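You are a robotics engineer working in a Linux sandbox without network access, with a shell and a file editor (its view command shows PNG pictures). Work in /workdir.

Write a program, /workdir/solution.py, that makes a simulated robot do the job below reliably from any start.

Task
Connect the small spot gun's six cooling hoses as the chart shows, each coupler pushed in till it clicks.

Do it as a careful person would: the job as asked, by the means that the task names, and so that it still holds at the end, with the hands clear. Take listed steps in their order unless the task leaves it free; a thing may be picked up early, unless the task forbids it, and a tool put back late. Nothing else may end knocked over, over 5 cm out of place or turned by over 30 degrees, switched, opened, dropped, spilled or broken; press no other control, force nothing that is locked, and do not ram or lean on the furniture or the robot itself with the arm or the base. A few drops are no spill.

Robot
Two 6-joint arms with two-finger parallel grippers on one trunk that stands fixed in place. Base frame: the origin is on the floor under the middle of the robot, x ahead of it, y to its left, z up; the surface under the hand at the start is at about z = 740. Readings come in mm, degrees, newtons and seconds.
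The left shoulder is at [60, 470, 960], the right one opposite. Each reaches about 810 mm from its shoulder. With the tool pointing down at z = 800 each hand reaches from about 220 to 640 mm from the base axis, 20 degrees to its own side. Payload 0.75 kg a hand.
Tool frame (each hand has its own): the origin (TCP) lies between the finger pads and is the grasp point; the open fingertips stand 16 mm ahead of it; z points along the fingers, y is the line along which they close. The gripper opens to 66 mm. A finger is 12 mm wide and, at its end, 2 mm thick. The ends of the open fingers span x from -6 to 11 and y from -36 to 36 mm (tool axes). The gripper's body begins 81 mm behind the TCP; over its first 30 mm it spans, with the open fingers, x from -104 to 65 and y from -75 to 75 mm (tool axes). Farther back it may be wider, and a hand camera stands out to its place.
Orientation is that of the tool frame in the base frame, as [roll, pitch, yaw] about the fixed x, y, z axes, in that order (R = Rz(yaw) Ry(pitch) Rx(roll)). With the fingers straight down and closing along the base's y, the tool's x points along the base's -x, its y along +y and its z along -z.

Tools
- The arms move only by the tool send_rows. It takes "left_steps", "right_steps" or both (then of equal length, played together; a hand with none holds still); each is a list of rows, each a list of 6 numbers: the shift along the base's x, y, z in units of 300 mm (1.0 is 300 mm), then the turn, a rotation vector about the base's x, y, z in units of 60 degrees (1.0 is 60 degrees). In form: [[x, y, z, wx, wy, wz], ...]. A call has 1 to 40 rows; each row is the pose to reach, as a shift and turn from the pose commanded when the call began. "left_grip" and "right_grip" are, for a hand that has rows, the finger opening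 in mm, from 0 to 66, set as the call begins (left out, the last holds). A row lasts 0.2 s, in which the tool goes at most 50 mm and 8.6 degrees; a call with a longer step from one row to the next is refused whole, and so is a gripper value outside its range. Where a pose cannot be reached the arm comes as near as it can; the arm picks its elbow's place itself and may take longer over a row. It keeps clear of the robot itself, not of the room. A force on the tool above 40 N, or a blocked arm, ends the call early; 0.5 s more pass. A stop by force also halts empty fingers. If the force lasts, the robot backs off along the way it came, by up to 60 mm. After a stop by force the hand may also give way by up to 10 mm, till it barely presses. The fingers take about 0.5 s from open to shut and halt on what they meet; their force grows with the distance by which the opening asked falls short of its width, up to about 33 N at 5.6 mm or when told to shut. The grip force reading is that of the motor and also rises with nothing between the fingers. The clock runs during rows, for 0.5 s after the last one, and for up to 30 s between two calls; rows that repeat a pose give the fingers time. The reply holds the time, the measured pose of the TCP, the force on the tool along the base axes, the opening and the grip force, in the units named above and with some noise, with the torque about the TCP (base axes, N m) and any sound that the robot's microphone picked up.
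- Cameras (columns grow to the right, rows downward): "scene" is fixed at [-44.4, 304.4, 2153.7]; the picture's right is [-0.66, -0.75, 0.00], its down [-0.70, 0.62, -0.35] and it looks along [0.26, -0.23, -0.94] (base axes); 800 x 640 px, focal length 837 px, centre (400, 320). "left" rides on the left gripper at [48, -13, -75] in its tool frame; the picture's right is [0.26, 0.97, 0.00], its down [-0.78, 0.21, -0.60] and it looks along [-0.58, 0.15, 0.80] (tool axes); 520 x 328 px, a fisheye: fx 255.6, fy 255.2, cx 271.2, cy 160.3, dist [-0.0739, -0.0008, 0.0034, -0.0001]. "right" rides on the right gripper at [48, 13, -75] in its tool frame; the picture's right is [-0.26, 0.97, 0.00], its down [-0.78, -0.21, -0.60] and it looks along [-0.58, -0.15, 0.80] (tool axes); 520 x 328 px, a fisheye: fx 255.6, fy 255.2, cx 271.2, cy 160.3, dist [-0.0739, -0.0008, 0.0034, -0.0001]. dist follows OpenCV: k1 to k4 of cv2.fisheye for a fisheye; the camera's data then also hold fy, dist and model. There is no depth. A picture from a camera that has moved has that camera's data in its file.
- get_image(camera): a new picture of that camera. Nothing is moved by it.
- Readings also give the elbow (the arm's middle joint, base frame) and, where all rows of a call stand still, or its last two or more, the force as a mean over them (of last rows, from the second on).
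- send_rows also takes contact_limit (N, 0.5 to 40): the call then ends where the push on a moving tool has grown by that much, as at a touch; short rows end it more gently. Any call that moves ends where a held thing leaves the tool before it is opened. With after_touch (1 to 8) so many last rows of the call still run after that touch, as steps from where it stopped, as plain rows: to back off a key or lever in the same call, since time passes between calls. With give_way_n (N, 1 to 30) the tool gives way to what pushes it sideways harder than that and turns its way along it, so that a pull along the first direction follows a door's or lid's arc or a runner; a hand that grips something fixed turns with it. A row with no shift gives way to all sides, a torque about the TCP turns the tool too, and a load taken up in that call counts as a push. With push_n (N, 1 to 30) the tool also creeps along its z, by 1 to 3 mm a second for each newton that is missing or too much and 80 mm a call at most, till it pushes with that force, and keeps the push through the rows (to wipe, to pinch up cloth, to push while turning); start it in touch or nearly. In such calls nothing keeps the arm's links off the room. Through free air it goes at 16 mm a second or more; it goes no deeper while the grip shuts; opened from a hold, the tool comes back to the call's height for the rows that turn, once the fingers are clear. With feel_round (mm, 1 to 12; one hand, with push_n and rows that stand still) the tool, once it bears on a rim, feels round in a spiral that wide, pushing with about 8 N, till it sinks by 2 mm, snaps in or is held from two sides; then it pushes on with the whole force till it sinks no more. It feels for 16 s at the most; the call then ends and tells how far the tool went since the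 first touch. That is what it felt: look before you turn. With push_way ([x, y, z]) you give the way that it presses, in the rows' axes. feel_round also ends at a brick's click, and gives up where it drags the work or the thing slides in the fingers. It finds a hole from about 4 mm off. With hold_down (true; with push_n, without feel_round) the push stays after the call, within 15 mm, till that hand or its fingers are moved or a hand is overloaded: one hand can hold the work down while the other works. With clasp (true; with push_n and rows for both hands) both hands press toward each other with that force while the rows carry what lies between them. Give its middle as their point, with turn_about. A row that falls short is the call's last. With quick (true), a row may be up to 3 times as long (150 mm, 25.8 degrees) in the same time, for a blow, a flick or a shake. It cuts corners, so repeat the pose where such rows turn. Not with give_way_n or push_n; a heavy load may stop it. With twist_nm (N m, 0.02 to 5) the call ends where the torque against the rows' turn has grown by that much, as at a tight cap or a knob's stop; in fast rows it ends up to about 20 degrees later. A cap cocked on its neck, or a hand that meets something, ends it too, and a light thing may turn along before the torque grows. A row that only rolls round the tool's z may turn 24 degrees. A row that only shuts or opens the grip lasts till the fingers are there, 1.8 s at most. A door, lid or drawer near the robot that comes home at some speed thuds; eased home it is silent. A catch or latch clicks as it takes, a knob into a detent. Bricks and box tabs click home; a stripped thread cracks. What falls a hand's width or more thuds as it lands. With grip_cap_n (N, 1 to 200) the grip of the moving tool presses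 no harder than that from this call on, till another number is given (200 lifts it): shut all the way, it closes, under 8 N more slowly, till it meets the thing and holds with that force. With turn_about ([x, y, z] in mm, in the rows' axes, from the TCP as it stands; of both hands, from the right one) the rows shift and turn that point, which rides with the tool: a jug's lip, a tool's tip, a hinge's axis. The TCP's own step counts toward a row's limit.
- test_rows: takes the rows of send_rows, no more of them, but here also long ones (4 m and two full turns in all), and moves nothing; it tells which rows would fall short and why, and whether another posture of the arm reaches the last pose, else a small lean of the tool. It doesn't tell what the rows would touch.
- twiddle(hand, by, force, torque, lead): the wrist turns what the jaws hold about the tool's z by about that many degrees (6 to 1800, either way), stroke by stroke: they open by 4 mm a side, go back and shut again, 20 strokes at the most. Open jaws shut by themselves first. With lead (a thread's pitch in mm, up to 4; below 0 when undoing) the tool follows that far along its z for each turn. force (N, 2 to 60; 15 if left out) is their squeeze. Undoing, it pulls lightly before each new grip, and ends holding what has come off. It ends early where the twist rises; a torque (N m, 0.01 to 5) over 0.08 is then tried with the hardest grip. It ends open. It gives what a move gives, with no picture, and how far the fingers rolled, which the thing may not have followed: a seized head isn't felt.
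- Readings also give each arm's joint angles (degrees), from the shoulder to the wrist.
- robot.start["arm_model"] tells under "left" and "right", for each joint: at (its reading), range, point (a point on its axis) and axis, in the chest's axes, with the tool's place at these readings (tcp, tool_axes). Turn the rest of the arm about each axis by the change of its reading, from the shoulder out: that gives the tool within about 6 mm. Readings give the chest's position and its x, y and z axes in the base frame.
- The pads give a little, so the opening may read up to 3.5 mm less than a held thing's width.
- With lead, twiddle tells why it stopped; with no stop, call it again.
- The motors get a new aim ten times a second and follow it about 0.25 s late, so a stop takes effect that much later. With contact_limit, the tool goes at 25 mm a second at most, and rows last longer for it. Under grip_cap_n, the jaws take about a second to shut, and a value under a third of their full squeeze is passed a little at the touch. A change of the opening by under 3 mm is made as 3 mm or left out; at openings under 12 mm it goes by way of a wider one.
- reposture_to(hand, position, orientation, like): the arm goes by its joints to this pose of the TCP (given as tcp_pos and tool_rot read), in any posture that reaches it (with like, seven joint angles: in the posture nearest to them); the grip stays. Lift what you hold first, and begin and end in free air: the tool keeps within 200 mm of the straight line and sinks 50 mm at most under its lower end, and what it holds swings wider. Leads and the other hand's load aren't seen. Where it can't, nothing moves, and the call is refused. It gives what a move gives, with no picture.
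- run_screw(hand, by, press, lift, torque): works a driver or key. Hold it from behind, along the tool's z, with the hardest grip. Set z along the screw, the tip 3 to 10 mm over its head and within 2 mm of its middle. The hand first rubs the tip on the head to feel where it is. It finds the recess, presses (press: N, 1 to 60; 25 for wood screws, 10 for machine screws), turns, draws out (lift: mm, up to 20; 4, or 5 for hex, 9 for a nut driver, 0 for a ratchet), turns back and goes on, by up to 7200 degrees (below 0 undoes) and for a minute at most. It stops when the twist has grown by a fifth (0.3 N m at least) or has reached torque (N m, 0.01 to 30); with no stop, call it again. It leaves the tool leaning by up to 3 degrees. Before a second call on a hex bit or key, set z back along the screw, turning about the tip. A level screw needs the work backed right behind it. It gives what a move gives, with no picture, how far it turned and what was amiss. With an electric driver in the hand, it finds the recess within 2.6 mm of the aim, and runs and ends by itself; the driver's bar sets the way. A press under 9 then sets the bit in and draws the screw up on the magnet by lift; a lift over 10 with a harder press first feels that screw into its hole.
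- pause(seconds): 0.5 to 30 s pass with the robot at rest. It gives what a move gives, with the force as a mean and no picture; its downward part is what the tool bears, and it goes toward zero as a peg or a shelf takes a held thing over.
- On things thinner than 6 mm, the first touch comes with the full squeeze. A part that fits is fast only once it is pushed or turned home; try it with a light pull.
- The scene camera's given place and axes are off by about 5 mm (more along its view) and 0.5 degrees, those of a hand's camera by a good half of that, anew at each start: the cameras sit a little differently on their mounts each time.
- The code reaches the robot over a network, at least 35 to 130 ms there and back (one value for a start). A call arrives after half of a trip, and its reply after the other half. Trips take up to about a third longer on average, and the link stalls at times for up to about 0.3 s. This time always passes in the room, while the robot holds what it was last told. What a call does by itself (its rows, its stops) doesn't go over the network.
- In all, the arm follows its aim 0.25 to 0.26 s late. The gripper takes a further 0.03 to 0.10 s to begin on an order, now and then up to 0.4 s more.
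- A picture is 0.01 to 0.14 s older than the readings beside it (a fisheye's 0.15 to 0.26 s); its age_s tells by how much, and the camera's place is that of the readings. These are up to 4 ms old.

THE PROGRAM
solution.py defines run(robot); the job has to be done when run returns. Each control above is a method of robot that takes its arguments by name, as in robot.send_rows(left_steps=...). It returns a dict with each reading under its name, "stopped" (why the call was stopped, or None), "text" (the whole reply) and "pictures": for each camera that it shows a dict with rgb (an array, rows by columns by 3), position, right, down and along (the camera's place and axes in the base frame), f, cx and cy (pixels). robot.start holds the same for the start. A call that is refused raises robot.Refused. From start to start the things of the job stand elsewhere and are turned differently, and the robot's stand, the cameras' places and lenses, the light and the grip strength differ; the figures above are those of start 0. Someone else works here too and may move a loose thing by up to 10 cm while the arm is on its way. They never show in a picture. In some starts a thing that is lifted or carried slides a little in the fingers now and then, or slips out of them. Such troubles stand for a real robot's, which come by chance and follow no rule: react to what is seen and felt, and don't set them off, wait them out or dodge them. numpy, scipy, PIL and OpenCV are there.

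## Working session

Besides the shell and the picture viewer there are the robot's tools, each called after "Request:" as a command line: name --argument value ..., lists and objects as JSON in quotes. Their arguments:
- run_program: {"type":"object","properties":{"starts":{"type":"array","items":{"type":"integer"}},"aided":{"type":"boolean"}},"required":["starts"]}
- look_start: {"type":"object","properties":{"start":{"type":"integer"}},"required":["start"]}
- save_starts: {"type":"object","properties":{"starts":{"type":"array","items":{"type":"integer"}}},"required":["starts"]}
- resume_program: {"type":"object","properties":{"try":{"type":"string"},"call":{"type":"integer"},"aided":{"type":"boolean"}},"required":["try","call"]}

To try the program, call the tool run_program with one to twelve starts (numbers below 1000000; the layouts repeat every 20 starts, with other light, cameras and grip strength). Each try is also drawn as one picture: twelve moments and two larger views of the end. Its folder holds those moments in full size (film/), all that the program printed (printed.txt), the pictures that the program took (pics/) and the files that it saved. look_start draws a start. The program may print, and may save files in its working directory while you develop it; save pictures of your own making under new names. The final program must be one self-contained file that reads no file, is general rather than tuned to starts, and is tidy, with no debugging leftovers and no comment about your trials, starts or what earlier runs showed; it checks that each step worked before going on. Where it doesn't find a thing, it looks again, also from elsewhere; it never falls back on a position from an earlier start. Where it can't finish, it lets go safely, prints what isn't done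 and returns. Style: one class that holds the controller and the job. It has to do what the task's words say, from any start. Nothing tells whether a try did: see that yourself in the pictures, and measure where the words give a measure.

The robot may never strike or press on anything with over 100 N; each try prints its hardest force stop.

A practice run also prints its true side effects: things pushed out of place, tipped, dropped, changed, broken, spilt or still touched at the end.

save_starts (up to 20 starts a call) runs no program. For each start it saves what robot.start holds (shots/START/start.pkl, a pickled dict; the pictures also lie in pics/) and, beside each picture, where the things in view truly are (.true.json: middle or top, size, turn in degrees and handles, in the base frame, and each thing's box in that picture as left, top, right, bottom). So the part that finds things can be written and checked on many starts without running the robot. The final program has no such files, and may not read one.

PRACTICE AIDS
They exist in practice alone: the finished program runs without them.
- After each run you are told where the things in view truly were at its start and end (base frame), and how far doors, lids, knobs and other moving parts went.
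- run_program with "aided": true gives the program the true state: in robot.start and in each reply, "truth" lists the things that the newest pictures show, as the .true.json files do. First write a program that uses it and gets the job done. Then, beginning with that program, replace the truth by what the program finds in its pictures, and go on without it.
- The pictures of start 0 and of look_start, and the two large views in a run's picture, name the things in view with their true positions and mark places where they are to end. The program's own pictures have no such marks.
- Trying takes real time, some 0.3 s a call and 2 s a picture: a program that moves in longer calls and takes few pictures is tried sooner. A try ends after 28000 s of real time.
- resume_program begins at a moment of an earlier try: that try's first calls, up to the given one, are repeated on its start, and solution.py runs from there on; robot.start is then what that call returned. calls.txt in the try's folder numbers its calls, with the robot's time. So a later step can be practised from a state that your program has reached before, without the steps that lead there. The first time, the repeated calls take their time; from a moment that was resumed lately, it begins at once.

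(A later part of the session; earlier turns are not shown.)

```bash
cd /workdir && sed -n 420,900p main.py
```

```text
    """Clears the gun out of the colour maps, and adds maps of all that may hide a hose, such as the table's edges."""
    maps = colour_maps(pic)
    cover = maps['gun'] = np.maximum(*(
        area(pic, apply(gun, np.vstack([lattice([0], ys, [-12]), lattice([8, 400], ys, [-20, top])])))
        for ys, top in (((45, 250), 80), ((-428, 45), 42))))
    table = lattice(np.linspace(TABLE_EDGE_X, 300, 9), np.linspace(-800, TABLE_EDGE_Y, 9), [TABLE_Z - SOCKET_Z])
    beyond = 1.4 * (1 - area(pic, apply(gun, table)))
    for name in ('red', 'blue', 'brass'):
        maps[name] *= 1 - cover
    for colour, other in itertools.permutations(CHART):
        hiding = np.maximum.reduce([cover, beyond, maps[other], maps['brass'], maps['dark']])
        maps['over ' + colour] = cv2.dilate(hiding, np.ones((3, 3)))
    maps['brass'] *= 1 - area(pic, apply(gun, lattice((-11, 8), (-422, 178), (-10, 10))))


def coupler_scores(pic, colour, places):
    """How well a lying coupler fits at each (x, y, yaw); the gun may hide its body."""
    centre = np.column_stack([places[:, :2], np.full(len(places), LYING_Z)])
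    axis = heading(places[:, 2])
    side = unit(np.cross(pic['position'] - centre, axis))

    def mean(name, along, across, height):
        surface = centre + height * np.cross(axis, side)
        return np.mean([seen(pic, name, surface + s * axis + t * side) for s in along for t in across], 0)

    body = (mean(colour, (-12, -4, 3), (-6, 0, 6), 6) + .6 * mean('gun', (-12, -4, 3), (-6, 0, 6), 6)
            - .3 * mean(colour, (-10, 0), (-12, 12), 0))
    brass = (mean('brass', (11,), (-5, 0, 5), 7) + 2 * mean('brass', (19, 25), (-1.5, 1.5), 2)) / 3
    neck = mean(colour, (-30, -35), (-2, 2), 2) - mean(colour, (-21, -19), (-2, 2), 5)
    return np.minimum(.4 * body + .35 * brass + .25 * neck, 2 * np.minimum(body, brass))


def find_couplers(pic, colour, seated):
    """What looks like a lying coupler of that colour, apart from the seated ones."""
    spots = lattice(np.arange(130, 660, 2.5), np.arange(-620, 620, 2.5), [LYING_Z])
    spots = spots[seen(pic, colour, spots) + seen(pic, 'gun', spots) > .5]
    around = np.vstack([radius * heading(np.arange(0, 360, 15)) for radius in (11, 22)])
    spots = spots[seen(pic, 'brass', spots[:, None] + around).max(1) > .35]
    for end in seated:
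        spots = spots[norm(pixels(pic, spots) - pixels(pic, end.pose[:3, 3]), axis=1) > 7]
    places = np.column_stack([np.repeat(spots[:, :2], 36, 0), np.tile(np.arange(0, 360, 10), len(spots))])
    scores, found = coupler_scores(pic, colour, places), []
    while len(found) < 9 - len(seated) and scores.max(initial=0) > .4:
        near = places[scores.argmax()] + lattice(span(2, .5), span(2, .5), span(9, 1.5))
        fine = coupler_scores(pic, colour, near)
        x, y, yaw = near[fine.argmax()]
        found.append(End(level_pose([x, y, LYING_Z], yaw), fine.max(), None))
        scores[norm(places[:, :2] - (x, y), axis=1) < 13] = 0
    return found


def hose_height(distance):
    """Height of a hose at that distance from a seated coupler."""
    k = min(max(distance, 0) / 170, 1)
    return SOCKET_Z - (SOCKET_Z - HOSE_Z) * k * k * (3 - 2 * k)


def follow(pic, colour, end):
    """The likeliest courses of a hose from one end, as a tree of places; the last is the best at full length."""
    turns = np.array([-22, -13, -7, -3, 0, 3, 7, 13, 22])
    at, yaw = apply(end.pose, [-STUB * EX]), bearing(-end.pose[None, :3, 0])
    cost, bend = np.zeros(1), np.zeros(1)
    steps, earlier = [(at, yaw, cost, [0], [-1])], 0
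    for length in range(TRACE_STEP, HOSE_LENGTH, TRACE_STEP):
        z, count = hose_height(length if end.socket else np.inf), len(at)
        parent, change = np.repeat(np.arange(count), len(turns)), np.tile(turns, count)
        yaw = yaw[parent] + change
        at = at[parent] + heading(yaw) * np.sqrt(TRACE_STEP ** 2 - (z - at[0, 2]) ** 2)
        at[:, 2] = z
        cut = seen(pic, colour, at + np.array([-7, -2.2, 2.2, 7])[:, None, None] * heading(yaw + 90))
        ridge = (cut[1] + cut[2]) / 4 + np.maximum(cut[1] - cut[0], cut[2] - cut[3]) / 2
        misfit = 1 - np.maximum(ridge, .5 * seen(pic, 'over ' + colour, at))
        cost = cost[parent] + 2 * misfit ** 2 + (change / 16) ** 2 + ((change - bend[parent]) / 12) ** 2
        width = 900 if length < .6 * HOSE_LENGTH else 200 if length + TRACE_STEP < HOSE_LENGTH else 1
        alive = cheapest(np.column_stack([at[:, :2] / 1.5, yaw / 4]), cost)[:width]
        at, yaw, cost, bend = at[alive], yaw[alive], cost[alive], .6 * bend[parent[alive]] + .4 * change[alive]
        steps.append((at, yaw, cost, [length] * len(alive), earlier + parent[alive]))
        earlier += count
    at, yaw, cost, length, parent = map(np.concatenate, zip(*steps))
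    return Trail(at, yaw, cost, length, parent, cheapest(np.column_stack([at[:, :2] / 4, length / 10]), cost))


def cheapest(cells, costs):
    """The index of the cheapest item in each cell of a unit grid, in the order of their costs."""
    order = np.argsort(costs)
    return order[np.sort(np.unique(cells[order].astype(int) @ [1, 10 ** 4, 10 ** 8], return_index=True)[1])]


def course(trail, i):
    """The points that lead to a trail's i-th place."""
    chain = [i]
    while trail.parent[chain[-1]] >= 0:
        chain.append(trail.parent[chain[-1]])
    return trail.at[chain[::-1]]


def join(ahead, back, slack, kinked):
    """Cost and points of the best hose of about the right length in which the courses from two ends meet.

    A hose that rears up looks shorter than it is, and kinked.
    """
    def marks(trail, facing, reach):
        rows = trail.sparse if kinked else np.flatnonzero(abs(trail.length - HOSE_LENGTH / 2) <= reach)
        return rows, np.column_stack([trail.at[rows, :2] / 2.5, facing * 6 * (not kinked) * heading(trail.yaw[rows]),
                                      facing * (trail.length[rows] - HOSE_LENGTH / 2 + 15 * kinked) / slack])

    (i, asked), (j, offered) = marks(ahead, 1, TRACE_STEP / 2), marks(back, -1, 3 * slack + TRACE_STEP)
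    gaps, nearest = KDTree(np.c_[offered, np.sqrt(back.cost[j])]).query(np.c_[asked, 0 * i], distance_upper_bound=12)
    costs = ahead.cost[i] + gaps ** 2 + 18 * kinked
    best = costs.argmin()
    return costs[best], np.vstack([course(ahead, i[best]), course(back, j[nearest[best] % len(j)])[-2::-1]])


def lone_hose(colour, end, trail):
    return hose_from(colour, [end], course(trail, -1), trail.cost[-1] + 6)


def possible_hoses(pic, colour, ends):
    """The likeliest hose from each end alone, and between any two."""
    trails = [follow(pic, colour, end) for end in ends]
    hoses = [lone_hose(colour, end, trail) for end, trail in zip(ends, trails)]
    for (a, ahead), (b, back) in itertools.combinations(zip(ends, trails), 2):
        slack = 5 + 6 * (bool(a.socket) + bool(b.socket))
        misfit, path = min(join(ahead, back, slack, False), join(ahead, back, 25, True), key=itemgetter(0))
        if misfit < np.inf:
            hoses.append(hose_from(colour, [a, b], path, misfit))
    return hoses


def hose_cost(hose, plugged, known):
    """A hose is the likelier for lying or sitting where a known hose did, and for joining the right sockets."""
    stayed = any(norm(hose.shape - old.shape[::way], axis=1).max() < 18 for old in known for way in (1, -1))
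    settled = len(seats(hose)) == 2 and seats(hose) in map(seats, known)
    couplers = sum(30 * (end.score - .4) for end in hose.ends if end.score)
    return hose.doubt - couplers - 5 * stayed - 15 * settled + 14 * astray(hose, plugged)


def readings_of(pic, colour, gun, candidates, cost_of):
    """Sets of these hoses with their costs, best first. A good set explains all that is seen, and nothing twice."""
    hoses = sorted(candidates, key=cost_of)[:40]
    costs = [cost_of(hose) - 100 * len(seats(hose)) for hose in hoses]
    spots = lattice(np.arange(TABLE_EDGE_X, 40, 4), np.arange(ROOM_END_Y, TABLE_EDGE_Y, 4), [HOSE_Z - SOCKET_Z])
    spots = pixels(pic, apply(gun, spots)[seen(pic, colour, apply(gun, spots)) > .6])
    lines = [resample(hose.shape, 10 * LINKS) for hose in hoses]
    gaps = np.array([KDTree(pixels(pic, line)).query(spots)[0] for line in lines] + [99 + spots[:, 0]])
    shared = np.array([(KDTree(line[:, :2]).query(np.array(lines)[:, ::5, :2])[0] < 4).sum(1) for line in lines])
    overlaps, wanted, readings = .5 * shared + 3 * excess(shared, 24), len(CHART[colour]), []
    for count in range(wanted + 1):
        for chosen in itertools.combinations(range(len(hoses)), count):
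            used = [id(end) for k in chosen for end in hoses[k].ends]
            if len(set(used)) == len(used):
                unexplained = gaps[[*chosen, -1]].min(0) > 6.5
                twice = sum(overlaps[pair] for pair in itertools.combinations(chosen, 2))
                cost = sum(costs[k] for k in chosen) + .3 * unexplained.sum() + twice + 50 * (wanted - count)
                doubts = [hoses[k].doubt + .3 * (gaps[k][unexplained] < 16).sum() for k in chosen]
                readings.append((cost, [hoses[k]._replace(doubt=doubt) for k, doubt in zip(chosen, doubts)]))
    return sorted(readings, key=itemgetter(0))[:30]


def without(pic, colour, hoses):
    """The picture with these hoses taken for things that may hide a hose of that colour."""
    maps, lines = dict(colour_maps(pic)), [pixels(pic, hose.shape).round().astype(np.int32) for hose in hoses]
    taken = cv2.polylines(np.zeros_like(maps[colour]), lines, False, 1, 4)
    maps[colour], maps['over ' + colour] = maps[colour] * (1 - taken), np.maximum(maps['over ' + colour], taken)
    return dict(pic, maps=maps)


def trace_hoses(pic, colour, gun, plugged, known):
    """The likeliest ways to read the picture as the hoses of that colour, best first: cost and hoses.

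    A clear end that finds no partner may have been followed along another hose; it is followed again without those.
    """
    seated = [End(socket_pose(gun, name) @ pose(SEATED * EX), 1, name) for name in plugged if COLOUR[name] == colour]
    ends = seated + find_couplers(pic, colour, seated)
    candidates, cost_of = possible_hoses(pic, colour, ends), partial(hose_cost, plugged=plugged, known=known)
    readings = readings_of(pic, colour, gun, candidates, cost_of)
    best, again = readings[0][1], []
    whole = [hose for hose in best if hose.ends[1].score > .55 and hose.doubt < 28]
    for end in ends:
        if end.score > .55 and not any(end is used for hose in whole for used in hose.ends):
            for others in (whole, [hose for hose in best if hose.ends[0] is not end]):
                again.append(lone_hose(colour, end, follow(without(pic, colour, others), colour, end)))
    return readings_of(pic, colour, gun, candidates + again, cost_of) if again else readings


def covers(pic, upper, lower):
    """How surely one hose lies across another (0 to 1): where they cross, the upper one keeps its colour."""
    def roughness(hose, other):
        line = resample(hose.shape, 250)
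        near = KDTree(resample(other.shape, 250)[:, :2]).query(line[1:, :2])[0] < 7
        lanes = line + np.array([-2, 0, 2])[:, None, None] * heading(bearing(np.gradient(line, axis=0)) + 90)
        colours = sample(pic['rgb'].astype(np.float32), pixels(pic, lanes))
        return norm(np.diff(colours, axis=1), axis=-1).mean(0)[near].sum()

    a, b = roughness(upper, lower), roughness(lower, upper)
    return np.clip(4 * (b - a) / (a + b + 1), 0, 1)


def occupied(pic, gun, name):
    """Whether a coupler is seen in that socket."""
    body = apply(socket_pose(gun, name), lattice((-26, -22, -18, -14), (-5, 0, 5), [0]))
    return seen(pic, COLOUR[name], body).mean() > .3


# The hand cameras' view

def register(scene, pic, centre, offset):
    """The offset from the scene picture's frame to a hand picture's around a point, and how well they match."""
    def patch(picture, middle, reach):
        spots = middle + lattice(span(reach, 2), span(reach, 2), [0])
        shown = in_picture(picture, pixels(picture, spots)) * (1 - seen(picture, 'dark', spots))
        shown *= 1 - seen(picture, 'gun', spots)
        maps = np.stack([seen(picture, name, spots) for name in ('red', 'blue', 'brass')] + [shown], -1)
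        return cv2.GaussianBlur(maps.reshape(reach + 1, reach + 1, 4).astype(np.float32), (0, 0), 1.3)

    def overlay(a, b):
        return cv2.matchTemplate(np.ascontiguousarray(a), np.ascontiguousarray(b), cv2.TM_CCORR)

    near, far = patch(pic, centre + offset, 84), patch(scene, centre, 60)
    bell = np.exp(-.5 * (span(60, 2) / 30) ** 2).astype(np.float32)
    weighted = far[..., :3] * np.outer(bell, bell)[..., None]
    match = 2 * overlay(near[..., :3], weighted) / (
        overlay((near[..., :3] ** 2).sum(-1), far[..., 3] * np.outer(bell, bell))
        + overlay(near[..., 3], (far[..., :3] * weighted).sum(-1)) + 15)
    shifts = lattice(span(24, 2), span(24, 2), [0])
    best = (match.ravel() - (norm(shifts, axis=1) / 60) ** 2).argmax()
    return offset + shifts[best], match.ravel()[best]


def roomier_side(pic, coupler):
    """The level direction from a lying coupler in which less is seen of other hoses."""
    level = level_pose(coupler[:3, 3], bearing(coupler[:3, 0]))
    flank = lattice(span(12, 3), np.arange(12, 24, 2), [0])
    left, right = (sum(seen(pic, colour, apply(level, side * flank)).sum() for colour in CHART) for side in (1, -1))
    return level[:3, 1] * (1 if left < right else -1)


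def coupler_surface(eye, targets, margin=0):
    """What of a coupler the rays from eye through the targets meet first (the coupler's frame)."""
    d = targets - eye
    a, b = np.maximum((d[:, 1:] ** 2).sum(1), 1e-12), d[:, 1:] @ eye[1:]
    forward = np.where(abs(d[:, 0]) < 1e-9, 1e-9, d[:, 0])
    nearest, met = np.full(len(d), np.inf), np.full(len(d), NOTHING)
    for start, stop, radius, surface in COUPLER:
        square = b * b - a * (eye[1:] @ eye[1:] - (radius + margin) ** 2)
        root = np.sqrt(np.maximum(square, 0))
        faces = np.array([start - margin - eye[0], stop + margin - eye[0]])[:, None] / forward
        enter, leave = np.maximum((-b - root) / a, faces.min(0)), np.minimum((-b + root) / a, faces.max(0))
        hit = (square > 0) & (enter < leave) & (enter < nearest)
        nearest[hit], met[hit] = enter[hit], surface
    return met


def radial(angle):
    return np.roll(heading(angle), 1, -1)


def flanks(eye, start, stop, radius):
    """Points on the two outlines of a cylinder along x, as seen from eye."""
    facing, spread = bearing(eye[1:]), np.degrees(np.arccos(min(radius / norm(eye[1:]), 1)))
    along = np.arange(start + 1, stop - .5, 1.5)[:, None] * EX
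    return np.vstack([along + radius * radial(facing + side * spread) for side in (-1, 1)])


def coupler_edges(eye, colour):
    """The edges of a coupler's tinted and brass parts that can be seen from eye (the coupler's frame)."""
    sides = np.vstack([flanks(eye, *part[:3]) for part in COUPLER[1:]])
    rims = np.vstack([s * EX + radius * radial(np.linspace(0, 360, int(radius * 4.5), endpoint=False)) for s, radius in
                      ((-25, 4.5), (-25, 5.6), (-15, 5.6), (-15, 8.5), (7, 8.5), (14, 8.5), (28.5, 3.8))])
    points, along = np.vstack([sides, rims]), np.vstack([np.tile(EX, (len(sides), 1)), unit(np.cross(EX, rims))])
    across = unit(np.cross(along, points - eye))
    met = [coupler_surface(eye, points + k * across) for k in (-.9, -.15, .15, .9)]
    tint, brass = ((met[2] == surface) * 1 - (met[1] == surface) for surface in (TINT, BRASS))
    side = np.where(tint != 0, tint, brass)
    keep = (met[0] == met[1]) & (met[2] == met[3]) & (side != 0)
    return Edges(points[keep], along[keep], (across * side[:, None])[keep], np.where(tint != 0, colour, 'brass')[keep])


def hose_edges(eye, colour):
    points = flanks(eye, -14, 14, 4.1)
    return Edges(points, np.tile(EX, (len(points), 1)), points * [0, -1, -1], np.full(len(points), colour))


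def finger_edges(opening):
    """The outlines of the fingers' ends in the tool's frame."""
    rows = [((a + k * (b - a) + opening / 2 * EY) * mirror, unit(b - a) * mirror, np.multiply(out, mirror), 'light')
            for mirror in ([1, 1, 1], [1, -1, 1])
            for a, b, out, count in ((FINGER_TIP, FINGER_RIDGE, [1, 0, 1], 10),
                                     (FINGER_TIP, FINGER_HEEL, [0, -1, 1], 6),
                                     (FINGER_HEEL, FINGER_BACK, [-1, -1, 0], 10))
            for k in np.linspace(.15, .85, count)]
    return Edges(*map(np.array, zip(*rows)))


def socket_edges(name, plugged, reach):
    """Outlines of the labels and of the empty bores within reach of a socket, in that socket's frame."""
    rows = []
    for other, y in SOCKET_Y.items():
        centre = (y - SOCKET_Y[name]) * EY
        if norm(centre) <= reach:
            if other not in plugged:
                rows += [(centre + BORE_RADIUS * out, np.cross(EX, out), out, 'brass')
                         for out in radial(np.arange(0, 360, 18))]
            rows += [(centre + LABEL + side * half * out + k * along, along, -side * out, COLOUR[other])
                     for out, along, half, length in ((EY, EZ, 12, 8), (EZ, EY, 10, 10))
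                     for side in (-1, 1) for k in np.linspace(-length, length, 7)]
    return Edges(*map(np.array, zip(*rows)))


def edge_pixels(pic, T, edges):
    """Pixels of the edge points, and the normals there toward the brighter side."""
    uv = pixels(pic, apply(T, edges.points))
    normal = unit(pixels(pic, apply(T, edges.points + .1 * edges.along)) - uv)[:, ::-1] * [1, -1]
    side = ((pixels(pic, apply(T, edges.points + .1 * edges.brighter)) - uv) * normal).sum(1)
    return uv, normal * np.sign(side)[:, None]


def edge_rises(pic, edges, uv, normal, blur):
    """How much each edge's channel rises across it, with the edges at the pixels uv (..., edges, 2)."""
    rises = np.zeros(uv.shape[:-1], np.float32)
    for name in set(edges.channels):
        if (name, blur) not in pic:
            channel = pic['rgb'].astype(np.float32) @ np.float32(CHANNELS[name])
            pic[name, blur] = cv2.GaussianBlur(excess(channel, 0) if blur > 1 else channel, (0, 0), blur)
        these = edges.channels == name
        at, step = uv[..., these, :], max(blur, 1) * normal[these]
        rises[..., these] = sample(pic[name, blur], at + step) - sample(pic[name, blur], at - step)
    return rises * in_picture(pic, uv)


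def search(pic, T, edges, doubt):
    """The pose near T, by random trials, at which the edges fit best; doubt is T's error along and about its axes."""
    rng, moves = np.random.default_rng(0), np.zeros((1, 6))
    edges = Edges(*(part[::1 + len(part) // 110] for part in edges))
    normal = edge_pixels(pic, T, edges)[1]
    for spread, blur, count in ((1, 4, 4000), (.35, 2.5, 1500), (.15, 1.5, 1000)):
        moves = rng.choice(moves, count) + spread * rng.normal(size=(count, 6)) * doubt
        points = edges.points @ turn(moves[:, 3:]).transpose(0, 2, 1) + moves[:, None, :3]
        score = np.tanh(edge_rises(pic, edges, pixels(pic, apply(T, points)), normal, blur) / 40).sum(1)
        moves = moves[np.argsort(.3 * ((moves / doubt) ** 2).sum(1) - score)[:30]]
    return T @ pose(moves[0, :3], turn(moves[0, 3:]))


def fit(pic, guess, outline, doubt):
    """A thing's pose near the guess, and how well the picture bears out each point of its outline (0 to 1)."""
    doubt = np.array(doubt, float)
    T = search(pic, guess, outline(guess), doubt)
    for reach in (4, 3, 2, 1.5, 1.5):
        edges = outline(T)
        uv, normal = edge_pixels(pic, T, edges)
        offsets = span(reach + .5, .25)
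        rises = edge_rises(pic, edges, uv + offsets[:, None, None] * normal, normal, .7)
        peak = np.clip(rises.argmax(0), 1, len(offsets) - 2)
        a, b, c = (rises[peak + k, np.arange(len(uv))] for k in (-1, 0, 1))
        found = offsets[peak] + .25 * np.clip((a - c) / np.minimum(2 * (a - 2 * b + c), -1e-3), -.5, .5)
        weight = np.clip((b - 6) / 14, 0, 1) * (peak == rises.argmax(0))
        nudged = (pixels(pic, apply(T @ pose(e[:3], turn(e[3:])), edges.points)) for e in .01 * np.eye(6))
        J = np.column_stack([((moved - uv) * normal).sum(1) / .01 for moved in nudged])
        off, step = np.r_[(inv(guess) @ T)[:3, 3], rotvec(inv(guess) @ T)], np.zeros(6)
        for scale in (reach, reach / 2, reach / 3, reach / 3):
            w = weight / (1 + ((found - J @ step) / scale) ** 2) ** 2
            step = np.linalg.solve(J.T @ (J * w[:, None]) + np.diag(doubt ** -2), J.T @ (w * found) - off / doubt ** 2)
        T = T @ pose(step[:3], turn(step[3:]))
    DEBUG_FIT(pic, T, edges, weight * (abs(found - J @ step) < .9))  #D
    return T, weight * (abs(found - J @ step) < .9)


def fit_thing(pic, guess, colour, on_hose, doubt):
    """Pose of a coupler or of a stretch of hose, and the share of its outline that is seen."""
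    edges_from = hose_edges if on_hose else coupler_edges
    thing, support = fit(pic, guess, lambda T: edges_from(apply(inv(T), pic['position']), colour), doubt)
    return thing, support.mean()


def seek_thing(pic, guess, colour, on_hose, doubt):
    """As fit_thing, but what isn't well seen is sought higher up: a hose may arch, a coupler may stand on its nose."""
    centre, axes, sight = guess[:3, 3], guess[:3, :3], pic['position'] - guess[:3, 3]
    thing, share = fit_thing(pic, guess, colour, on_hose, doubt)
    if on_hose:
        guesses, doubt = pose(centre + np.outer((3, 13, 25, 38), sight / sight[2]), axes), [.1, 4, 5, .01, 8, 8]
    else:
        guesses, doubt = pose([centre + 7 * EZ], turn(22 * np.cross(EZ, axes[:, 0])) @ axes), [5, 4, 5, .01, 7, 7]
    for higher in guesses:
        if share < .7:
            high, high_share = fit_thing(pic, higher, colour, on_hose, doubt)
            if high_share > share + .15 * on_hose and high[2, 3] > centre[2] - 1:
                thing, share = high, high_share
    return thing, share


def fit_socket(pic, guess, name, plugged, coupler, doubt, scales=(1,)):
    """Pose of a socket, seen past the held coupler (if any), and the number of edge points that bear it out.

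    It is sought once for each scale of the doubt, and the best fit counts.
    """
    edges = socket_edges(name, plugged, 170)

    def outline(T):
        shown = in_picture(pic, pixels(pic, apply(T, edges.points)))
        if coupler is not None:
            points = apply(inv(coupler) @ T, edges.points)
            shown &= coupler_surface(apply(inv(coupler), pic['position']), points, 1) == NOTHING
        return Edges(*(part[shown] for part in edges))

    fits = (fit(pic, guess, outline, np.multiply(scale, doubt)) for scale in scales)
    return max(((socket, support.sum()) for socket, support in fits), key=itemgetter(1))


class HoseFitter:
    """Controls the arms and does the job."""

    def __init__(self, robot):
        self.robot, self.reading = robot, robot.start
        chest = np.array(robot.start['chest position'])
        self.shoulder = {hand: chest + robot.start['arm_model'][hand]['point'][1] for hand in HANDS}
        eye = np.array(robot.start['pictures']['scene']['position'])
        self.parking = {hand: parking_pose(self.shoulder[hand], eye) for hand in HANDS}
        self.command = {hand: self.read_pose(hand) for hand in HANDS}
        self.side = {hand: np.zeros(6) for hand in HANDS}  # where each joint stands in its dead band, -1 to 1
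        self.skew = {hand: pose() for hand in HANDS}  # from the tool's axes as they are read to the true ones
        self.camera_shift = {hand: np.zeros(3) for hand in HANDS}  # in the tool's frame
        self.offset = {hand: np.zeros(3) for hand in HANDS}  # from the scene camera's frame to the hand's
        self.gun_offset, self.gun_skew = {}, {}  # offset and skew as last seen at the sockets
        self.gun = self.scene = None
        self.hoses, self.plugged, self.clicked = [], [], set()
        self.snapped = False
        self.failures, self.shifts = [], 0  # since the last coupler went in
        self.rng = np.random.default_rng(0)

    # Moving

    def read_pose(self, hand):
        angles = self.reading[hand + '_tool_rot']
        return pose(self.reading[hand + '_tcp_pos'], Rot.from_euler('xyz', angles, degrees=True).as_matrix())

    def tool(self, hand):
        return self.read_pose(hand) @ self.skew[hand]

    def joints(self, hand, tool):
        return joints_at(self.shoulder[hand], tool @ inv(self.skew[hand]))

    def sag(self, hand):
        """How far each joint's command lies ahead of the joint, friction apart."""
        lead = joints_at(self.shoulder[hand], self.command[hand]) - self.joints(hand, self.tool(hand))
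        return wrap(lead) - self.side[hand] * DEAD_BAND

    def send(self, hand, poses, opening=None, **options):
        """Commands the poses as rows; tells whether they all ran."""
        if opening is not None:
            options[hand + '_grip'] = opening
        for first in range(0, len(poses), 40):
            rows, origin = poses[first:first + 40], self.command[hand]
            steps = np.hstack([(rows - origin)[:, :3, 3] / 300, rotvec(rows @ inv(origin)) / 60])
            try:
                self.reading = self.robot.send_rows(**{hand + '_steps': steps.tolist()}, **options)
            except self.robot.Refused:
                print('REFUSED', __import__('sys').exc_info()[1])  #D
                return False
            self.command[hand] = rows[-1]
            self.snapped |= 'snap' in self.reading['text']
            DEBUG_SEND(self, hand)  #D
            if self.reading['stopped'] or 'out of reach' in self.reading['text']:
                self.command[hand], self.side[hand] = self.read_pose(hand), np.zeros(6)
                return False
        return True

    def go(self, hand, *poses, opening=None, gain=1, stride=28):
        """Moves the tool through the poses, leading each joint across the dead band of its friction."""
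        start = previous = self.joints(hand, self.tool(hand))
        side, sag, aims = self.side[hand], self.sag(hand), []
        for q in self.joints(hand, route(self.shoulder[hand], [self.tool(hand), *poses], stride)):
            side = side + (np.sign(q - previous) - side) * np.minimum(abs(q - previous) / .1, 1)
            kept = np.exp(-(abs(q - start).max() / 30) ** 2)
            aims.append(start + gain * (q - start) + kept * sag + side * DEAD_BAND)
            previous = q
        self.side[hand] = side
        settling = aims[-1:] * (2 if len(aims) > 3 else 1)
        return self.send(hand, tool_at(self.shoulder[hand], np.array(aims + settling)), opening)

    def grip(self, hand, opening, **options):
        self.send(hand, np.array([self.command[hand]] * 2), opening, **options)
```

```bash
cd /workdir && sed -n 900,1290p main.py
```

```text
        self.send(hand, np.array([self.command[hand]] * 2), opening, **options)
        return self.reading[hand + '_width']

    def press(self, hand, tool, held, sag, force):
        """Aims at that pose of the tool and pushes with that force along the axis of the held coupler."""
        shoulder, coupler, q = self.shoulder[hand], tool @ inv(held), self.joints(hand, tool)
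        nudged = tool_at(shoulder, q + .01 * np.eye(6)) @ self.skew[hand] @ inv(held)
        levers = (inv(coupler) @ nudged)[:, 0, 3] / np.radians(.01) / 1000
        self.side[hand] = np.sign(force) * np.tanh((self.joints(hand, coupler @ pose(3 * EX) @ held) - q) / .1)
        goal = tool_at(shoulder, q + sag + self.side[hand] * DEAD_BAND + np.degrees(force * levers / STIFFNESS))
        return self.send(hand, np.array([*route(shoulder, [self.command[hand], goal], 48 if force else 12), goal]))

    def park(self, hand):
        """Withdraws the hand. If a hose holds it back, it goes down again, opens wider and turns out of the hose."""
        low = self.tool(hand)
        for twist in (0, 25, -25, 0):
            if self.go(hand, raised(self.tool(hand), TRAVEL_Z), self.parking[hand]):
                break
            self.go(hand, low, pose(low[:3, 3], turn(twist * EZ) @ low[:3, :3]), opening=LOOK_OPENING)

    def let_go(self, hand):
        self.grip(hand, GRASP_OPENING - 1)
        self.go(hand, self.tool(hand) @ pose(-40 * EZ), stride=15)

    # Looking

    def picture(self, camera):
        pic = self.robot.get_image(camera=camera)['pictures'][camera]
        if camera not in HANDS:
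            return carried(pic, pose())
        return carried(pic, self.tool(camera) @ pose(self.camera_shift[camera]) @ inv(self.read_pose(camera)))

    def overview(self, camera):
        """A picture of the table and the gun, by the scene camera or from a hand that is held high."""
        if camera not in HANDS:
            return self.picture(camera)
        side = np.sign(self.shoulder[camera][1])
        self.go(camera, level_pose([225, 120 * side, 1110], -15 * side) @ holding(4), opening=14)
        self.grip(camera, 14)
        pic = self.picture(camera)
        self.park(camera)
        return pic

    def true_up(self, hand, name, socket):
        """Turns the tool's axes so that a socket that the hand has seen is square with the gun; returns that socket."""
        tool = self.tool(hand)
        fix = pose(tool[:3, 3], self.gun[:3, :3] @ socket[:3, :3].T) @ pose(-tool[:3, 3])
        self.skew[hand] = self.gun_skew[hand] = inv(self.read_pose(hand)) @ fix @ tool
        self.gun_offset[hand] = (fix @ socket - socket_pose(self.gun, name))[:3, 3]
        return fix @ socket

    def locate_gun(self):
        """Seeks the gun with the scene camera, and then with the hands' cameras; tells whether it was found."""
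        for camera in ('scene', 'scene', *HANDS):
            gun, score = find_gun(self.overview(camera))
            print('gun', gun[:3, 3], bearing(gun[:3, 0]), score)  #D
            if score > .4:
                self.gun = gun
                return True
        return False

    def calibrate(self, hand):
        """Finds the camera's true place by the fingertips, seen against several backgrounds, and then the gun."""
        frames = []
        for name, least_share in zip('B1A' if hand == 'left' else 'CD6', (.8, .7, .55)):
            socket = socket_pose(self.gun, name)
            for back, up, tilt in ((190, 130, 0), (160, 85, 0), (95, 110, 20), (95, 35, 20)):
                self.go(hand, socket @ pose([-back, 0, up]) @ holding(tilt), opening=66)
                self.grip(hand, 66)
                pic, tool = self.picture(hand), self.tool(hand)
                frames.append(pic['rgb'])
            edges = finger_edges(self.reading[hand + '_width'])
            silhouette = dict(pic, rgb=np.maximum.reduce(frames))
            fingers, support = fit(silhouette, tool, lambda _: edges, [2.5, 2.5, 3.5, .01, .01, .01])
            print(hand, 'fingers', apply(inv(tool), fingers[:3, 3]), support.mean().round(2))  #D
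            if support.mean() < least_share:
                continue
            self.camera_shift[hand] -= apply(inv(tool), fingers[:3, 3])
            pic['position'] += (tool - fingers)[:3, 3]
            found, count = max((fit_socket(pic, guess, name, self.plugged, None, [8, 8, 7, 3, 2, 4])
                                for guess in socket @ pose(lattice((-14, 2), span(32, 16), [0]))), key=itemgetter(1))
            print(hand, 'socket', (found - socket)[:3, 3], rotvec(found), count.round())  #D
            if count > 70:
                self.true_up(hand, name, found)
                self.offset[hand] = self.gun_offset[hand]
                return True
        return False

    def trace(self):
        """The hoses in the latest overview. A free end that may be another hose's counts as unseen."""
        found = []
        for colour in CHART:
            readings = trace_hoses(self.scene, colour, self.gun, self.plugged, self.hoses)
            least, hoses = readings[0]
            for hose in hoses:
                seat, end = hose.ends
                rivals = [other for cost, others in readings if cost < least + 6 for other in others
                          if seat.socket and other.ends[0].socket == seat.socket]
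                if any(norm(other.shape[-1] - hose.shape[-1]) > 15 for other in rivals):
                    end = end._replace(score=0)
                found.append(hose._replace(ends=[seat, end]))
            DEBUG_READINGS(found, colour, readings)  #D
        return found

    def survey(self):
        """Checks the sockets and finds the hoses with the scene camera."""
        self.scene = self.overview('scene')
        blank_gun(self.scene, self.gun)
        self.plugged = [name for name in self.plugged if occupied(self.scene, self.gun, name)]
        self.clicked &= set(self.plugged)
        self.hoses = self.trace()

    def look_again(self, hand):
        """Seeks the unfinished hoses from elsewhere, with that hand's camera."""
        self.skew[hand] = self.gun_skew[hand]
        pic = self.overview(hand)
        gun, score = find_gun(pic)
        print('  lookout', hand, (gun - self.gun)[:3, 3], round(score, 2))  #D
        self.scene = carried(pic, self.gun @ inv(gun) if score > .35 else pose(-self.gun_offset[hand]))
        blank_gun(self.scene, self.gun)
        finished = [hose for hose in self.hoses if seats(hose) in map(set, PAIRS)]
        self.hoses = finished + [hose for hose in self.trace() if not any(seats(hose) & seats(f) for f in finished)]

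    # Planning

    def posture(self, hand, tools):
        """The joint angles that will bring the tool to these poses."""
        return joints_at(self.shoulder[hand], tools @ inv(self.gun_skew[hand]))

    def clearances(self, tools):
        """How clear the gripper stays of the gun and its couplers, and of the deck, on its way to these poses."""
        hover = hovering(tools)
        points = np.concatenate([gripper_points(tools, GRASP_OPENING), gripper_points(hover, LOOK_OPENING),
                                 gripper_points(pose(35 * EZ) @ hover, LOOK_OPENING)], -2)
        couplers = [((-55, 0), (SOCKET_Y[name] - 8, SOCKET_Y[name] + 8), (-8, 8)) for name in self.plugged]
        return (box_distance(apply(inv(self.gun), points), GUN_BOXES + couplers).min(-1),
                box_distance(abs(points + np.mean(list(self.offset.values()), 0)), DECK_BOXES).min(-1))

    def pick_costs(self, tools, crowd):
        """What it costs each hand to come down to these poses."""
        gun, deck = self.clearances(tools)
        costs = excess(12, gun) + 10 * excess(2, gun) + .6 * excess(10, deck) + 10 * excess(0, deck)
        fingers = gripper_points(tools, GRASP_OPENING - 3)[..., :45, :]
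        gaps = crowd.query(fingers, distance_upper_bound=10)[0].reshape(costs.shape + (5, 9)).min(-1)
        costs = costs + np.minimum(excess(9, gaps) / 6, 1) @ [16, 7, 3, 3, 3]
        high = raised(hovering(tools), TRAVEL_Z)
        costs = np.stack([costs + np.maximum(strain(self.posture(hand, tools)), strain(self.posture(hand, high)))
                          for hand in HANDS], -1)
        return costs + self.misgivings(tools[..., :2, 3] + FINGER_TIP[2] * tools[..., :2, 2])

    def misgivings(self, places):
        """What it costs each hand to try again where a plan has failed."""
        costs = np.zeros(places.shape[:-1] + (len(HANDS),))
        for hand, place in self.failures:
            costs[norm(places - place[:2], axis=-1) < 24] += [22 if other == hand else 12 for other in HANDS]
        return costs

    def grip_costs(self, grips):
        """Upright grips are preferred; after failures, chance varies the choice."""
        tilts, leans, _ = np.transpose(grips)
        return .1 * abs(tilts - 20) + .01 * leans ** 2 + self.rng.random(len(grips)) * 4 * min(len(self.failures), 3)

    def approach(self, name, roll):
        """Poses of a coupler above and before its socket, and pressed home."""
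        places = [[-TIP - 24, 0, CARRY_Z - SOCKET_Z], [-TIP - 24, 0, 14], [SEATED + 8, 0, 0]]
        return socket_pose(self.gun, name) @ pose(places) @ rolled(roll)

    def arrival(self, hand, name, tilt):
        """Cost and roll of a hand's best way to work at a socket; rolling toward its shoulder lengthens its reach."""
        outward = 1 if hand == 'left' else -1
        hemmed = any(SOCKET_Y[other] - SOCKET_Y[name] == 36 * outward for other in self.plugged)
        rolls = np.array([0, 8, 16] + [24] * (not hemmed)) * -outward
        q = self.posture(hand, np.array([self.approach(name, roll) for roll in rolls]) @ holding(tilt))
        costs = strain(q).max(1) + .3 * excess(52, q[:, -1, 2]) + (.3 if hemmed else .12) * abs(rolls)
        return costs.min(), rolls[costs.argmin()]

    def plug_costs(self, couplers, yaws, name, grips, crowd):
        """What it costs to plug lying couplers into a socket, by coupler, grip and hand; yaws are their windings."""
        tools = taking(couplers, grips)
        coiled = np.stack([abs(tool_yaw(self.shoulder[hand], tools) - yaws[..., None]) > 180 for hand in HANDS], -1)
        arrivals = [[self.arrival(hand, name, grip[0])[0] for hand in HANDS] for grip in grips]
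        return self.pick_costs(tools, crowd) + 45 * coiled + self.grip_costs(grips)[:, None] + arrivals

    def outlook(self, shapes, seat, name, crowd):
        """How hard the last end of each foreseen shape will be to plug, allowing for errors of foresight."""
        errors = np.array([[14, 14, 10], [-14, 14, -10], [14, -14, -10], [-14, -14, 10]])
        yaws = winding(shapes, seat, name)[:, None] + errors[:, 2]
        couplers = level_pose(shapes[:, None, -1] + errors * [1, 1, 0], yaws)
        costs = self.plug_costs(couplers, yaws, name, [(20, lean, 0) for lean in (0, -18, 18)], crowd)
        return 25 * np.log1p(costs.min((2, 3)) / 25).mean(1)

    def overhang(self, shapes, margin):
        """How far these shapes come within that margin of the table's edges, or of the end of the room on the right."""
        x, y, _ = np.moveaxis(apply(inv(self.gun), shapes), -1, 0)
        return sum(excess(margin, room.min(-1)) for room in (x - TABLE_EDGE_X, TABLE_EDGE_Y - y, y - ROOM_END_Y))

    def hangs(self, hose):
        """Whether a hose's last end has gone over an edge."""
        return self.overhang(hose.shape[-5:], 0) > 5 + 20 * bool(hose.ends[1].score)

    def burial(self, shapes, pairs, allowed):
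        """By how much more than is allowed each point lies within the loops between these pairs of sockets."""
        points = apply(inv(self.gun), shapes)
        return reduce(np.maximum, (loop_depth(pair, points) - allowed for pair in pairs), 0 * points[..., 0])

    def others(self, hose):
        return [other for other in self.hoses if (other.shape[LINKS // 2] != hose.shape[LINKS // 2]).any()]

    def sweeping(self, hose, shapes):
        """How far a hose, in taking these shapes, bulges toward the near edge where it might roll a loose one off."""
        loose = np.vstack([np.empty((0, 3))] + [other.shape for other in self.others(hose) if not seats(other)])
        before, after = (apply(inv(self.gun), line)[..., 0] - TABLE_EDGE_X for line in (hose.shape, shapes))
        return (excess(np.minimum(before - 10, 55), after) * (KDTree(loose).query(shapes)[0] < 60)).max(-1)

    def disorder(self, shapes, error=0):
        """Cost of shapes, foreseen with that error, that near an edge, bend sharply or end among finished loops."""
        finished = [pair for pair in PAIRS if set(pair) <= set(self.plugged)]
        risk = .3 * self.overhang(shapes, 20 + error) + 3 * self.overhang(shapes[:, [0, -1]], 12 + error)
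        return (np.minimum(risk, 150) + 15 * excess((np.radians(np.diff(link_yaws(shapes))) ** 2).sum(1), 1)
                + .6 * np.minimum(self.burial(shapes[:, -1], finished, -15), 70))

    def grasp(self, hand, hose, thing, on_hose, grip, crowd, height=CARRY_Z):
        """How to take a thing, draw it clear of the gun and of a hose that covers its tip, and lift it."""
        covered = not on_hose and crowd.query(apply(thing, [18 * EX, TIP * EX]))[0].min() < 9
        x, back = apply(inv(self.gun), thing[:3, 3])[0], pose(-35 * covered * EX)
        leaning = thing @ rolled(grip[1])
        way_out = [leaning @ pose(10 * EZ), pose(-excess(x, -45) * EX + 12 * EZ) @ leaning @ back,
                   raised(pose(-excess(x, -70) * EX) @ thing @ back, height)]
        return Grasp(hand, hose.colour, leaning, on_hose, holding(*grip, on_hose), np.array(way_out), None)

    def sequel(self, hose, name, crowd):
        """What it costs later on to begin a loose hose with its last end in that socket.

        That should leave the other end easy to plug, and should rather pull the hose than push it into a heap.
        """
        (other, end), yaw = hose.ends, winding(hose.shape, None, name)
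        out = self.grasp(None, hose, end.pose, False, PLUG_GRIPS[0], crowd).way_out[-1]
        places = [end.pose, out, *socket_pose(self.gun, name) @ pose([(SEATED - 38) * EX, SEATED * EX])]
        ways = np.array([[[*T[:2, 3], spin]] for T, spin in zip(places, (0, 0, -yaw, -yaw))])
        shapes = dragged(hose, [LINKS], ways, False)
        return (min(self.outlook(shapes[:, ::-1], name, PARTNER[name], crowd)[0], 25)
                + self.disorder(shapes[:, ::-1])[0] + self.sweeping(hose, shapes)[0]
                + .5 * excess(290, norm((places[-1] - other.pose)[:2, 3])) + 25 * (not other.score))

    def plug_plans(self, hose, name, crowd):
        """Plans that plug a hose's last end into that socket, the cheapest first."""
        other, end = hose.ends
        costs = self.plug_costs(end.pose, np.array(winding(hose.shape, other.socket, name)), name, PLUG_GRIPS, crowd)
        costs += 150 * excess(.6, end.score) + 4 * excess(hose.doubt, 22)
        for g, h in zip(*ranked(costs)):
            grasp = self.grasp(HANDS[h], hose, end.pose, False, PLUG_GRIPS[g], crowd)
            yield Plan(costs[g, h], grasp, name, self.arrival(HANDS[h], name, PLUG_GRIPS[g][0])[1])

    def moving_costs(self, tools, goals, turns, crowd):
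        """What it costs each hand to go from these poses of the tool to the goals, making these turns."""
        spins = np.stack([tool_yaw(at, goals) - tool_yaw(at, tools) for at in self.shoulder.values()], -1)
        return .5 * self.pick_costs(goals, crowd) + 200 * (abs(spins - turns[..., None]) > 90)

    def clearing_plans(self, hose, others, crowd):
        """Plans that draw a loose hose's last end toward the robot, out of the way of the loops to come."""
        other, end = hose.ends
        spots = apply(self.gun, lattice(np.arange(-240, -180, 10), np.arange(-510, 301, 15), [LYING_Z - SOCKET_Z]))
        side, away = np.sign((end.pose - other.pose)[1, 3]), spots - other.pose[:3, 3]
        pulls = norm(away, axis=1) * np.sign(side * away[:, 1]) - HOSE_LENGTH - 2 * STUB
        spots, away, pulls = (values[abs(pulls - 70) < 85] for values in (spots, away, pulls))
        if not len(spots):
            return
        yaws = (bearing(away) + 90 * side) / 2
        turns = wrap(yaws - bearing(end.pose[:3, 0]))[:, None]
        ways = np.array([np.tile(end.pose[:3, 3] * [1, 1, 0], (len(spots), 1)), np.hstack([spots[:, :2], turns])])
        shapes = dragged(hose, [LINKS] * len(spots), ways, True)
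        before, after = (self.burial(line, PAIRS, 15).mean(-1) for line in (hose.shape, shapes))
        beside = sum((KDTree(resample(near.shape, 100)).query(shapes)[0] < 14).sum(1)
                     * (2 if near.colour == hose.colour else 1) for near in others)
        results = (1.5 * after + 200 * (after > .85 * before) + .5 * beside + .05 * abs(pulls - 15)
                   + self.disorder(shapes) + self.sweeping(hose, shapes))
        tools = taking(end.pose, SHIFT_GRIPS)
        goals = level_pose(spots, yaws)[:, None] @ [holding(tilt, 0, flip) for tilt, _, flip in SHIFT_GRIPS]
        costs = (self.pick_costs(tools, crowd) + self.grip_costs(SHIFT_GRIPS)[:, None] + 150 * excess(.6, end.score)
                 + 2 * self.moving_costs(tools, goals, turns, crowd) + results[:, None, None])
        for i, g, h in zip(*ranked(costs)):
            grasp = self.grasp(HANDS[h], hose, end.pose, False, SHIFT_GRIPS[g], crowd)
            yield Plan(costs[i, g, h], grasp, None, level_pose(spots[i], yaws[i]))

    def handholds(self, hose, crowd):
        """Where a hose can be taken: nodes, their poses, the tool's poses by grip, and costs by grip and hand."""
        end = hose.ends[1]
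        things = np.array([*level_pose(hose.shape[2:-2], bearing(hose.shape[3:-1] - hose.shape[1:-3])), end.pose])
        tools = np.array([*taking(things[:-1], SHIFT_GRIPS, True), taking(end.pose, SHIFT_GRIPS)])
        unsure = 200 * ((self.overhang(things[:, None, :3, 3], 0) > 3) | (things[:, 2, 3] > LYING_Z + 2))
        unsure[-1] += 60 * (end.score < .4)
        costs = self.pick_costs(tools, crowd) + self.grip_costs(SHIFT_GRIPS)[:, None] + unsure[:, None, None]
        return np.r_[2:LINKS - 1, LINKS], things, tools, costs

    def shift_plans(self, hose, name, crowd, trials=1200):
        """Plans that take a hose somewhere and lay it so that its last end can be plugged, the cheapest first.

        Held between its ends, it is dragged low, so that they don't spring away.
        """
        seat, end = hose.ends[0].socket, hose.ends[1]
        nodes, things, tools, picks = self.handholds(hose, crowd)
        odds = np.exp((picks.min() - picks) / 8 + (picks.min(1, keepdims=True) - picks) / 3)
        odds[-1] *= 4
        p, g, h = np.unravel_index(self.rng.choice(odds.size, trials, p=odds.ravel() / odds.sum()), odds.shape)

        start, moves, on_hose = things[p, :3, 3], self.rng.normal(size=(trials, 3)) * [70, 80, 30], nodes[p] < LINKS
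        goal, root = start + moves * [1, 1, 0], hose.shape[0]
        moves[:, 2] += wrap(bearing(goal - root) - bearing(start - root)) * (1 + bool(seat))
        goals = level_pose(goal, bearing(things[p, :3, 0]) + moves[:, 2])
        laying = goals @ np.array([holding(tilt, 0, flip) for tilt, _, flip in SHIFT_GRIPS])[g]
        heights = np.where(on_hose, DRAG_Z, CARRY_Z)
        paths = np.linspace(start, goal, 8) * [1, 1, 0] + heights[:, None] * EZ
        taut = excess(norm(goal - root, axis=1), nodes[p] * HOSE_LENGTH / LINKS) * bool(seat)
        costs = (picks[p, g, h] + self.moving_costs(tools[p, g], laying, moves[:, 2], crowd)[np.arange(trials), h]
                 + 2 * taut + 40 * (crowd.query(paths)[0].min(0) < 14) + .03 * norm(moves, axis=1))

        good = np.argsort(costs)[:trials // 2]
        start, near_gun = start[good] * [1, 1, 0], excess(apply(inv(self.gun), start[good])[:, :1], -70)
        shapes = dragged(hose, nodes[p[good]], np.array([start, start - near_gun * EX, start + moves[good]]), True)
        moved = norm(shapes[:, -1] - hose.shape[-1], axis=1)
        costs = (costs[good] + self.outlook(shapes, seat, name, crowd) + self.disorder(shapes, 35 * on_hose[good])
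                 + self.sweeping(hose, shapes) + .02 * moved + excess(50, moved) * (.3 + 2 * excess(.6, end.score)))
        for i, cost in zip(good[np.argsort(costs)], np.sort(costs)[:20]):
            grasp = self.grasp(HANDS[h[i]], hose, things[p[i]], on_hose[i], SHIFT_GRIPS[g[i]], crowd, heights[i])
            yield Plan(cost, grasp, None, goals[i])

    def extraction(self, hand, hose):
        """Cost and grasp of pulling out a hose's first end and lifting it."""
        end = hose.ends[0]
        cost, roll = self.arrival(hand, end.socket, 20)
        way_out = self.approach(end.socket, roll)[1::-1]
        grasp = Grasp(hand, hose.colour, end.pose @ rolled(roll), False, holding(20), way_out, end.socket)
        return cost + self.misgivings(end.pose[:2, 3])[HANDS.index(hand)], grasp

    def unplug_plans(self, hose, crowd):
        """Plans that pull out a hose's first end and lay it down.

        It is laid so far off that a free second end is drawn along, or to its own side of a seated one, where it
        won't spring away.
        """
        end, other = hose.ends
        spots = apply(self.gun, lattice(np.arange(-230, -100, 40), np.arange(-480, 301, 30), [LYING_Z - SOCKET_Z]))
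        away, side = (spots - other.pose[:3, 3])[:, :2], np.sign((end.pose - other.pose)[1, 3])
        if other.socket:
            goals, misses = level_pose(spots, 70 * side), 2 * norm(away - (-125, 295 * side), axis=1)
        else:
            goals, misses = level_pose(spots, bearing(away).clip(-50, 50)), abs(norm(away, axis=1) - 1.25 * HOSE_LENGTH)
        chance = self.rng.random((len(spots), len(HANDS)))
        layings = self.pick_costs(goals @ holding(20), crowd) + .15 * misses[:, None] + 8 * chance
        efforts, grasps = zip(*(self.extraction(hand, hose) for hand in HANDS))
        costs = .5 * layings + efforts + 20 * bool(other.score)
        for g, h in zip(*ranked(costs)):
            yield Plan(costs[g, h], grasps[h], None, goals[g])

    def hoist_plans(self, hose, crowd):
        """Plans that bring a seated hose back from the table's edge.

        It is pulled out, raised till it hangs from the hand, and laid along the table from that hand's side.
        """
        spots, sides = lattice((-185, -170), np.arange(-260, 61, 20), [LYING_Z - SOCKET_Z]), np.array([1, -1])
        goals = self.gun @ level_pose(np.repeat(spots[:, None], 2, 1), -99 * sides)
        far_ends = (goals @ pose(-(HOSE_LENGTH + 2 * STUB) * EX))[..., None, :3, 3]
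        efforts, grasps = zip(*(self.extraction(hand, hose) for hand in HANDS))
        layings = self.pick_costs(goals @ holding(20), crowd).diagonal(0, 1, 2)
        costs = .5 * layings + self.overhang(far_ends, 90) + efforts
        top = socket_pose(self.gun, hose.ends[0].socket) @ pose([-70, 0, 390], axes_along(0, 45))
        for g, h in zip(*ranked(costs, 40)):
            arc = [goals[g, h] @ pose([-back, 0, up], axes_along(0, pitch))
                   for back, up, pitch in ((420, 490, 30), (150, 370, 25), (0, CARRY_Z - LYING_Z, 0))]
            grasp = grasps[h]._replace(way_out=np.array([*grasps[h].way_out, top, *arc]))
            yield Plan(costs[g, h], grasp, None, goals[g, h])

    def feasible(self, plan):
        """Whether the arm can follow the whole way, and takes hold and lets go clear of the gun and the deck."""
        grasp = plan.grasp
        tool = grasp.thing @ grasp.held
        if plan.socket:
            onward = self.approach(plan.socket, plan.goal)
        else:
            onward = [raised(plan.goal, grasp.way_out[-1, 2, 3]), plan.goal]
        way = [self.parking[grasp.hand], raised(hovering(tool), TRAVEL_Z), hovering(tool), tool,
               *np.concatenate([grasp.way_out, onward]) @ grasp.held]
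        q = self.posture(grasp.hand, route(self.shoulder[grasp.hand], way))
        on_table = np.array([tool] * (not grasp.seat) + way[-1:] * (not plan.socket))
        return (((JOINT_RANGE[0] < q) & (q < JOINT_RANGE[1])).all() and abs(np.diff(q, axis=0)).max() < 40
                and np.min(self.clearances(on_table)) > 0)

    def loose_choices(self, hose, others, crowd):
        """What can be done with a hose that sits in no socket.

        Hoses on top and near the gun go first, and no end should be lifted from under another hose. No loop should
```

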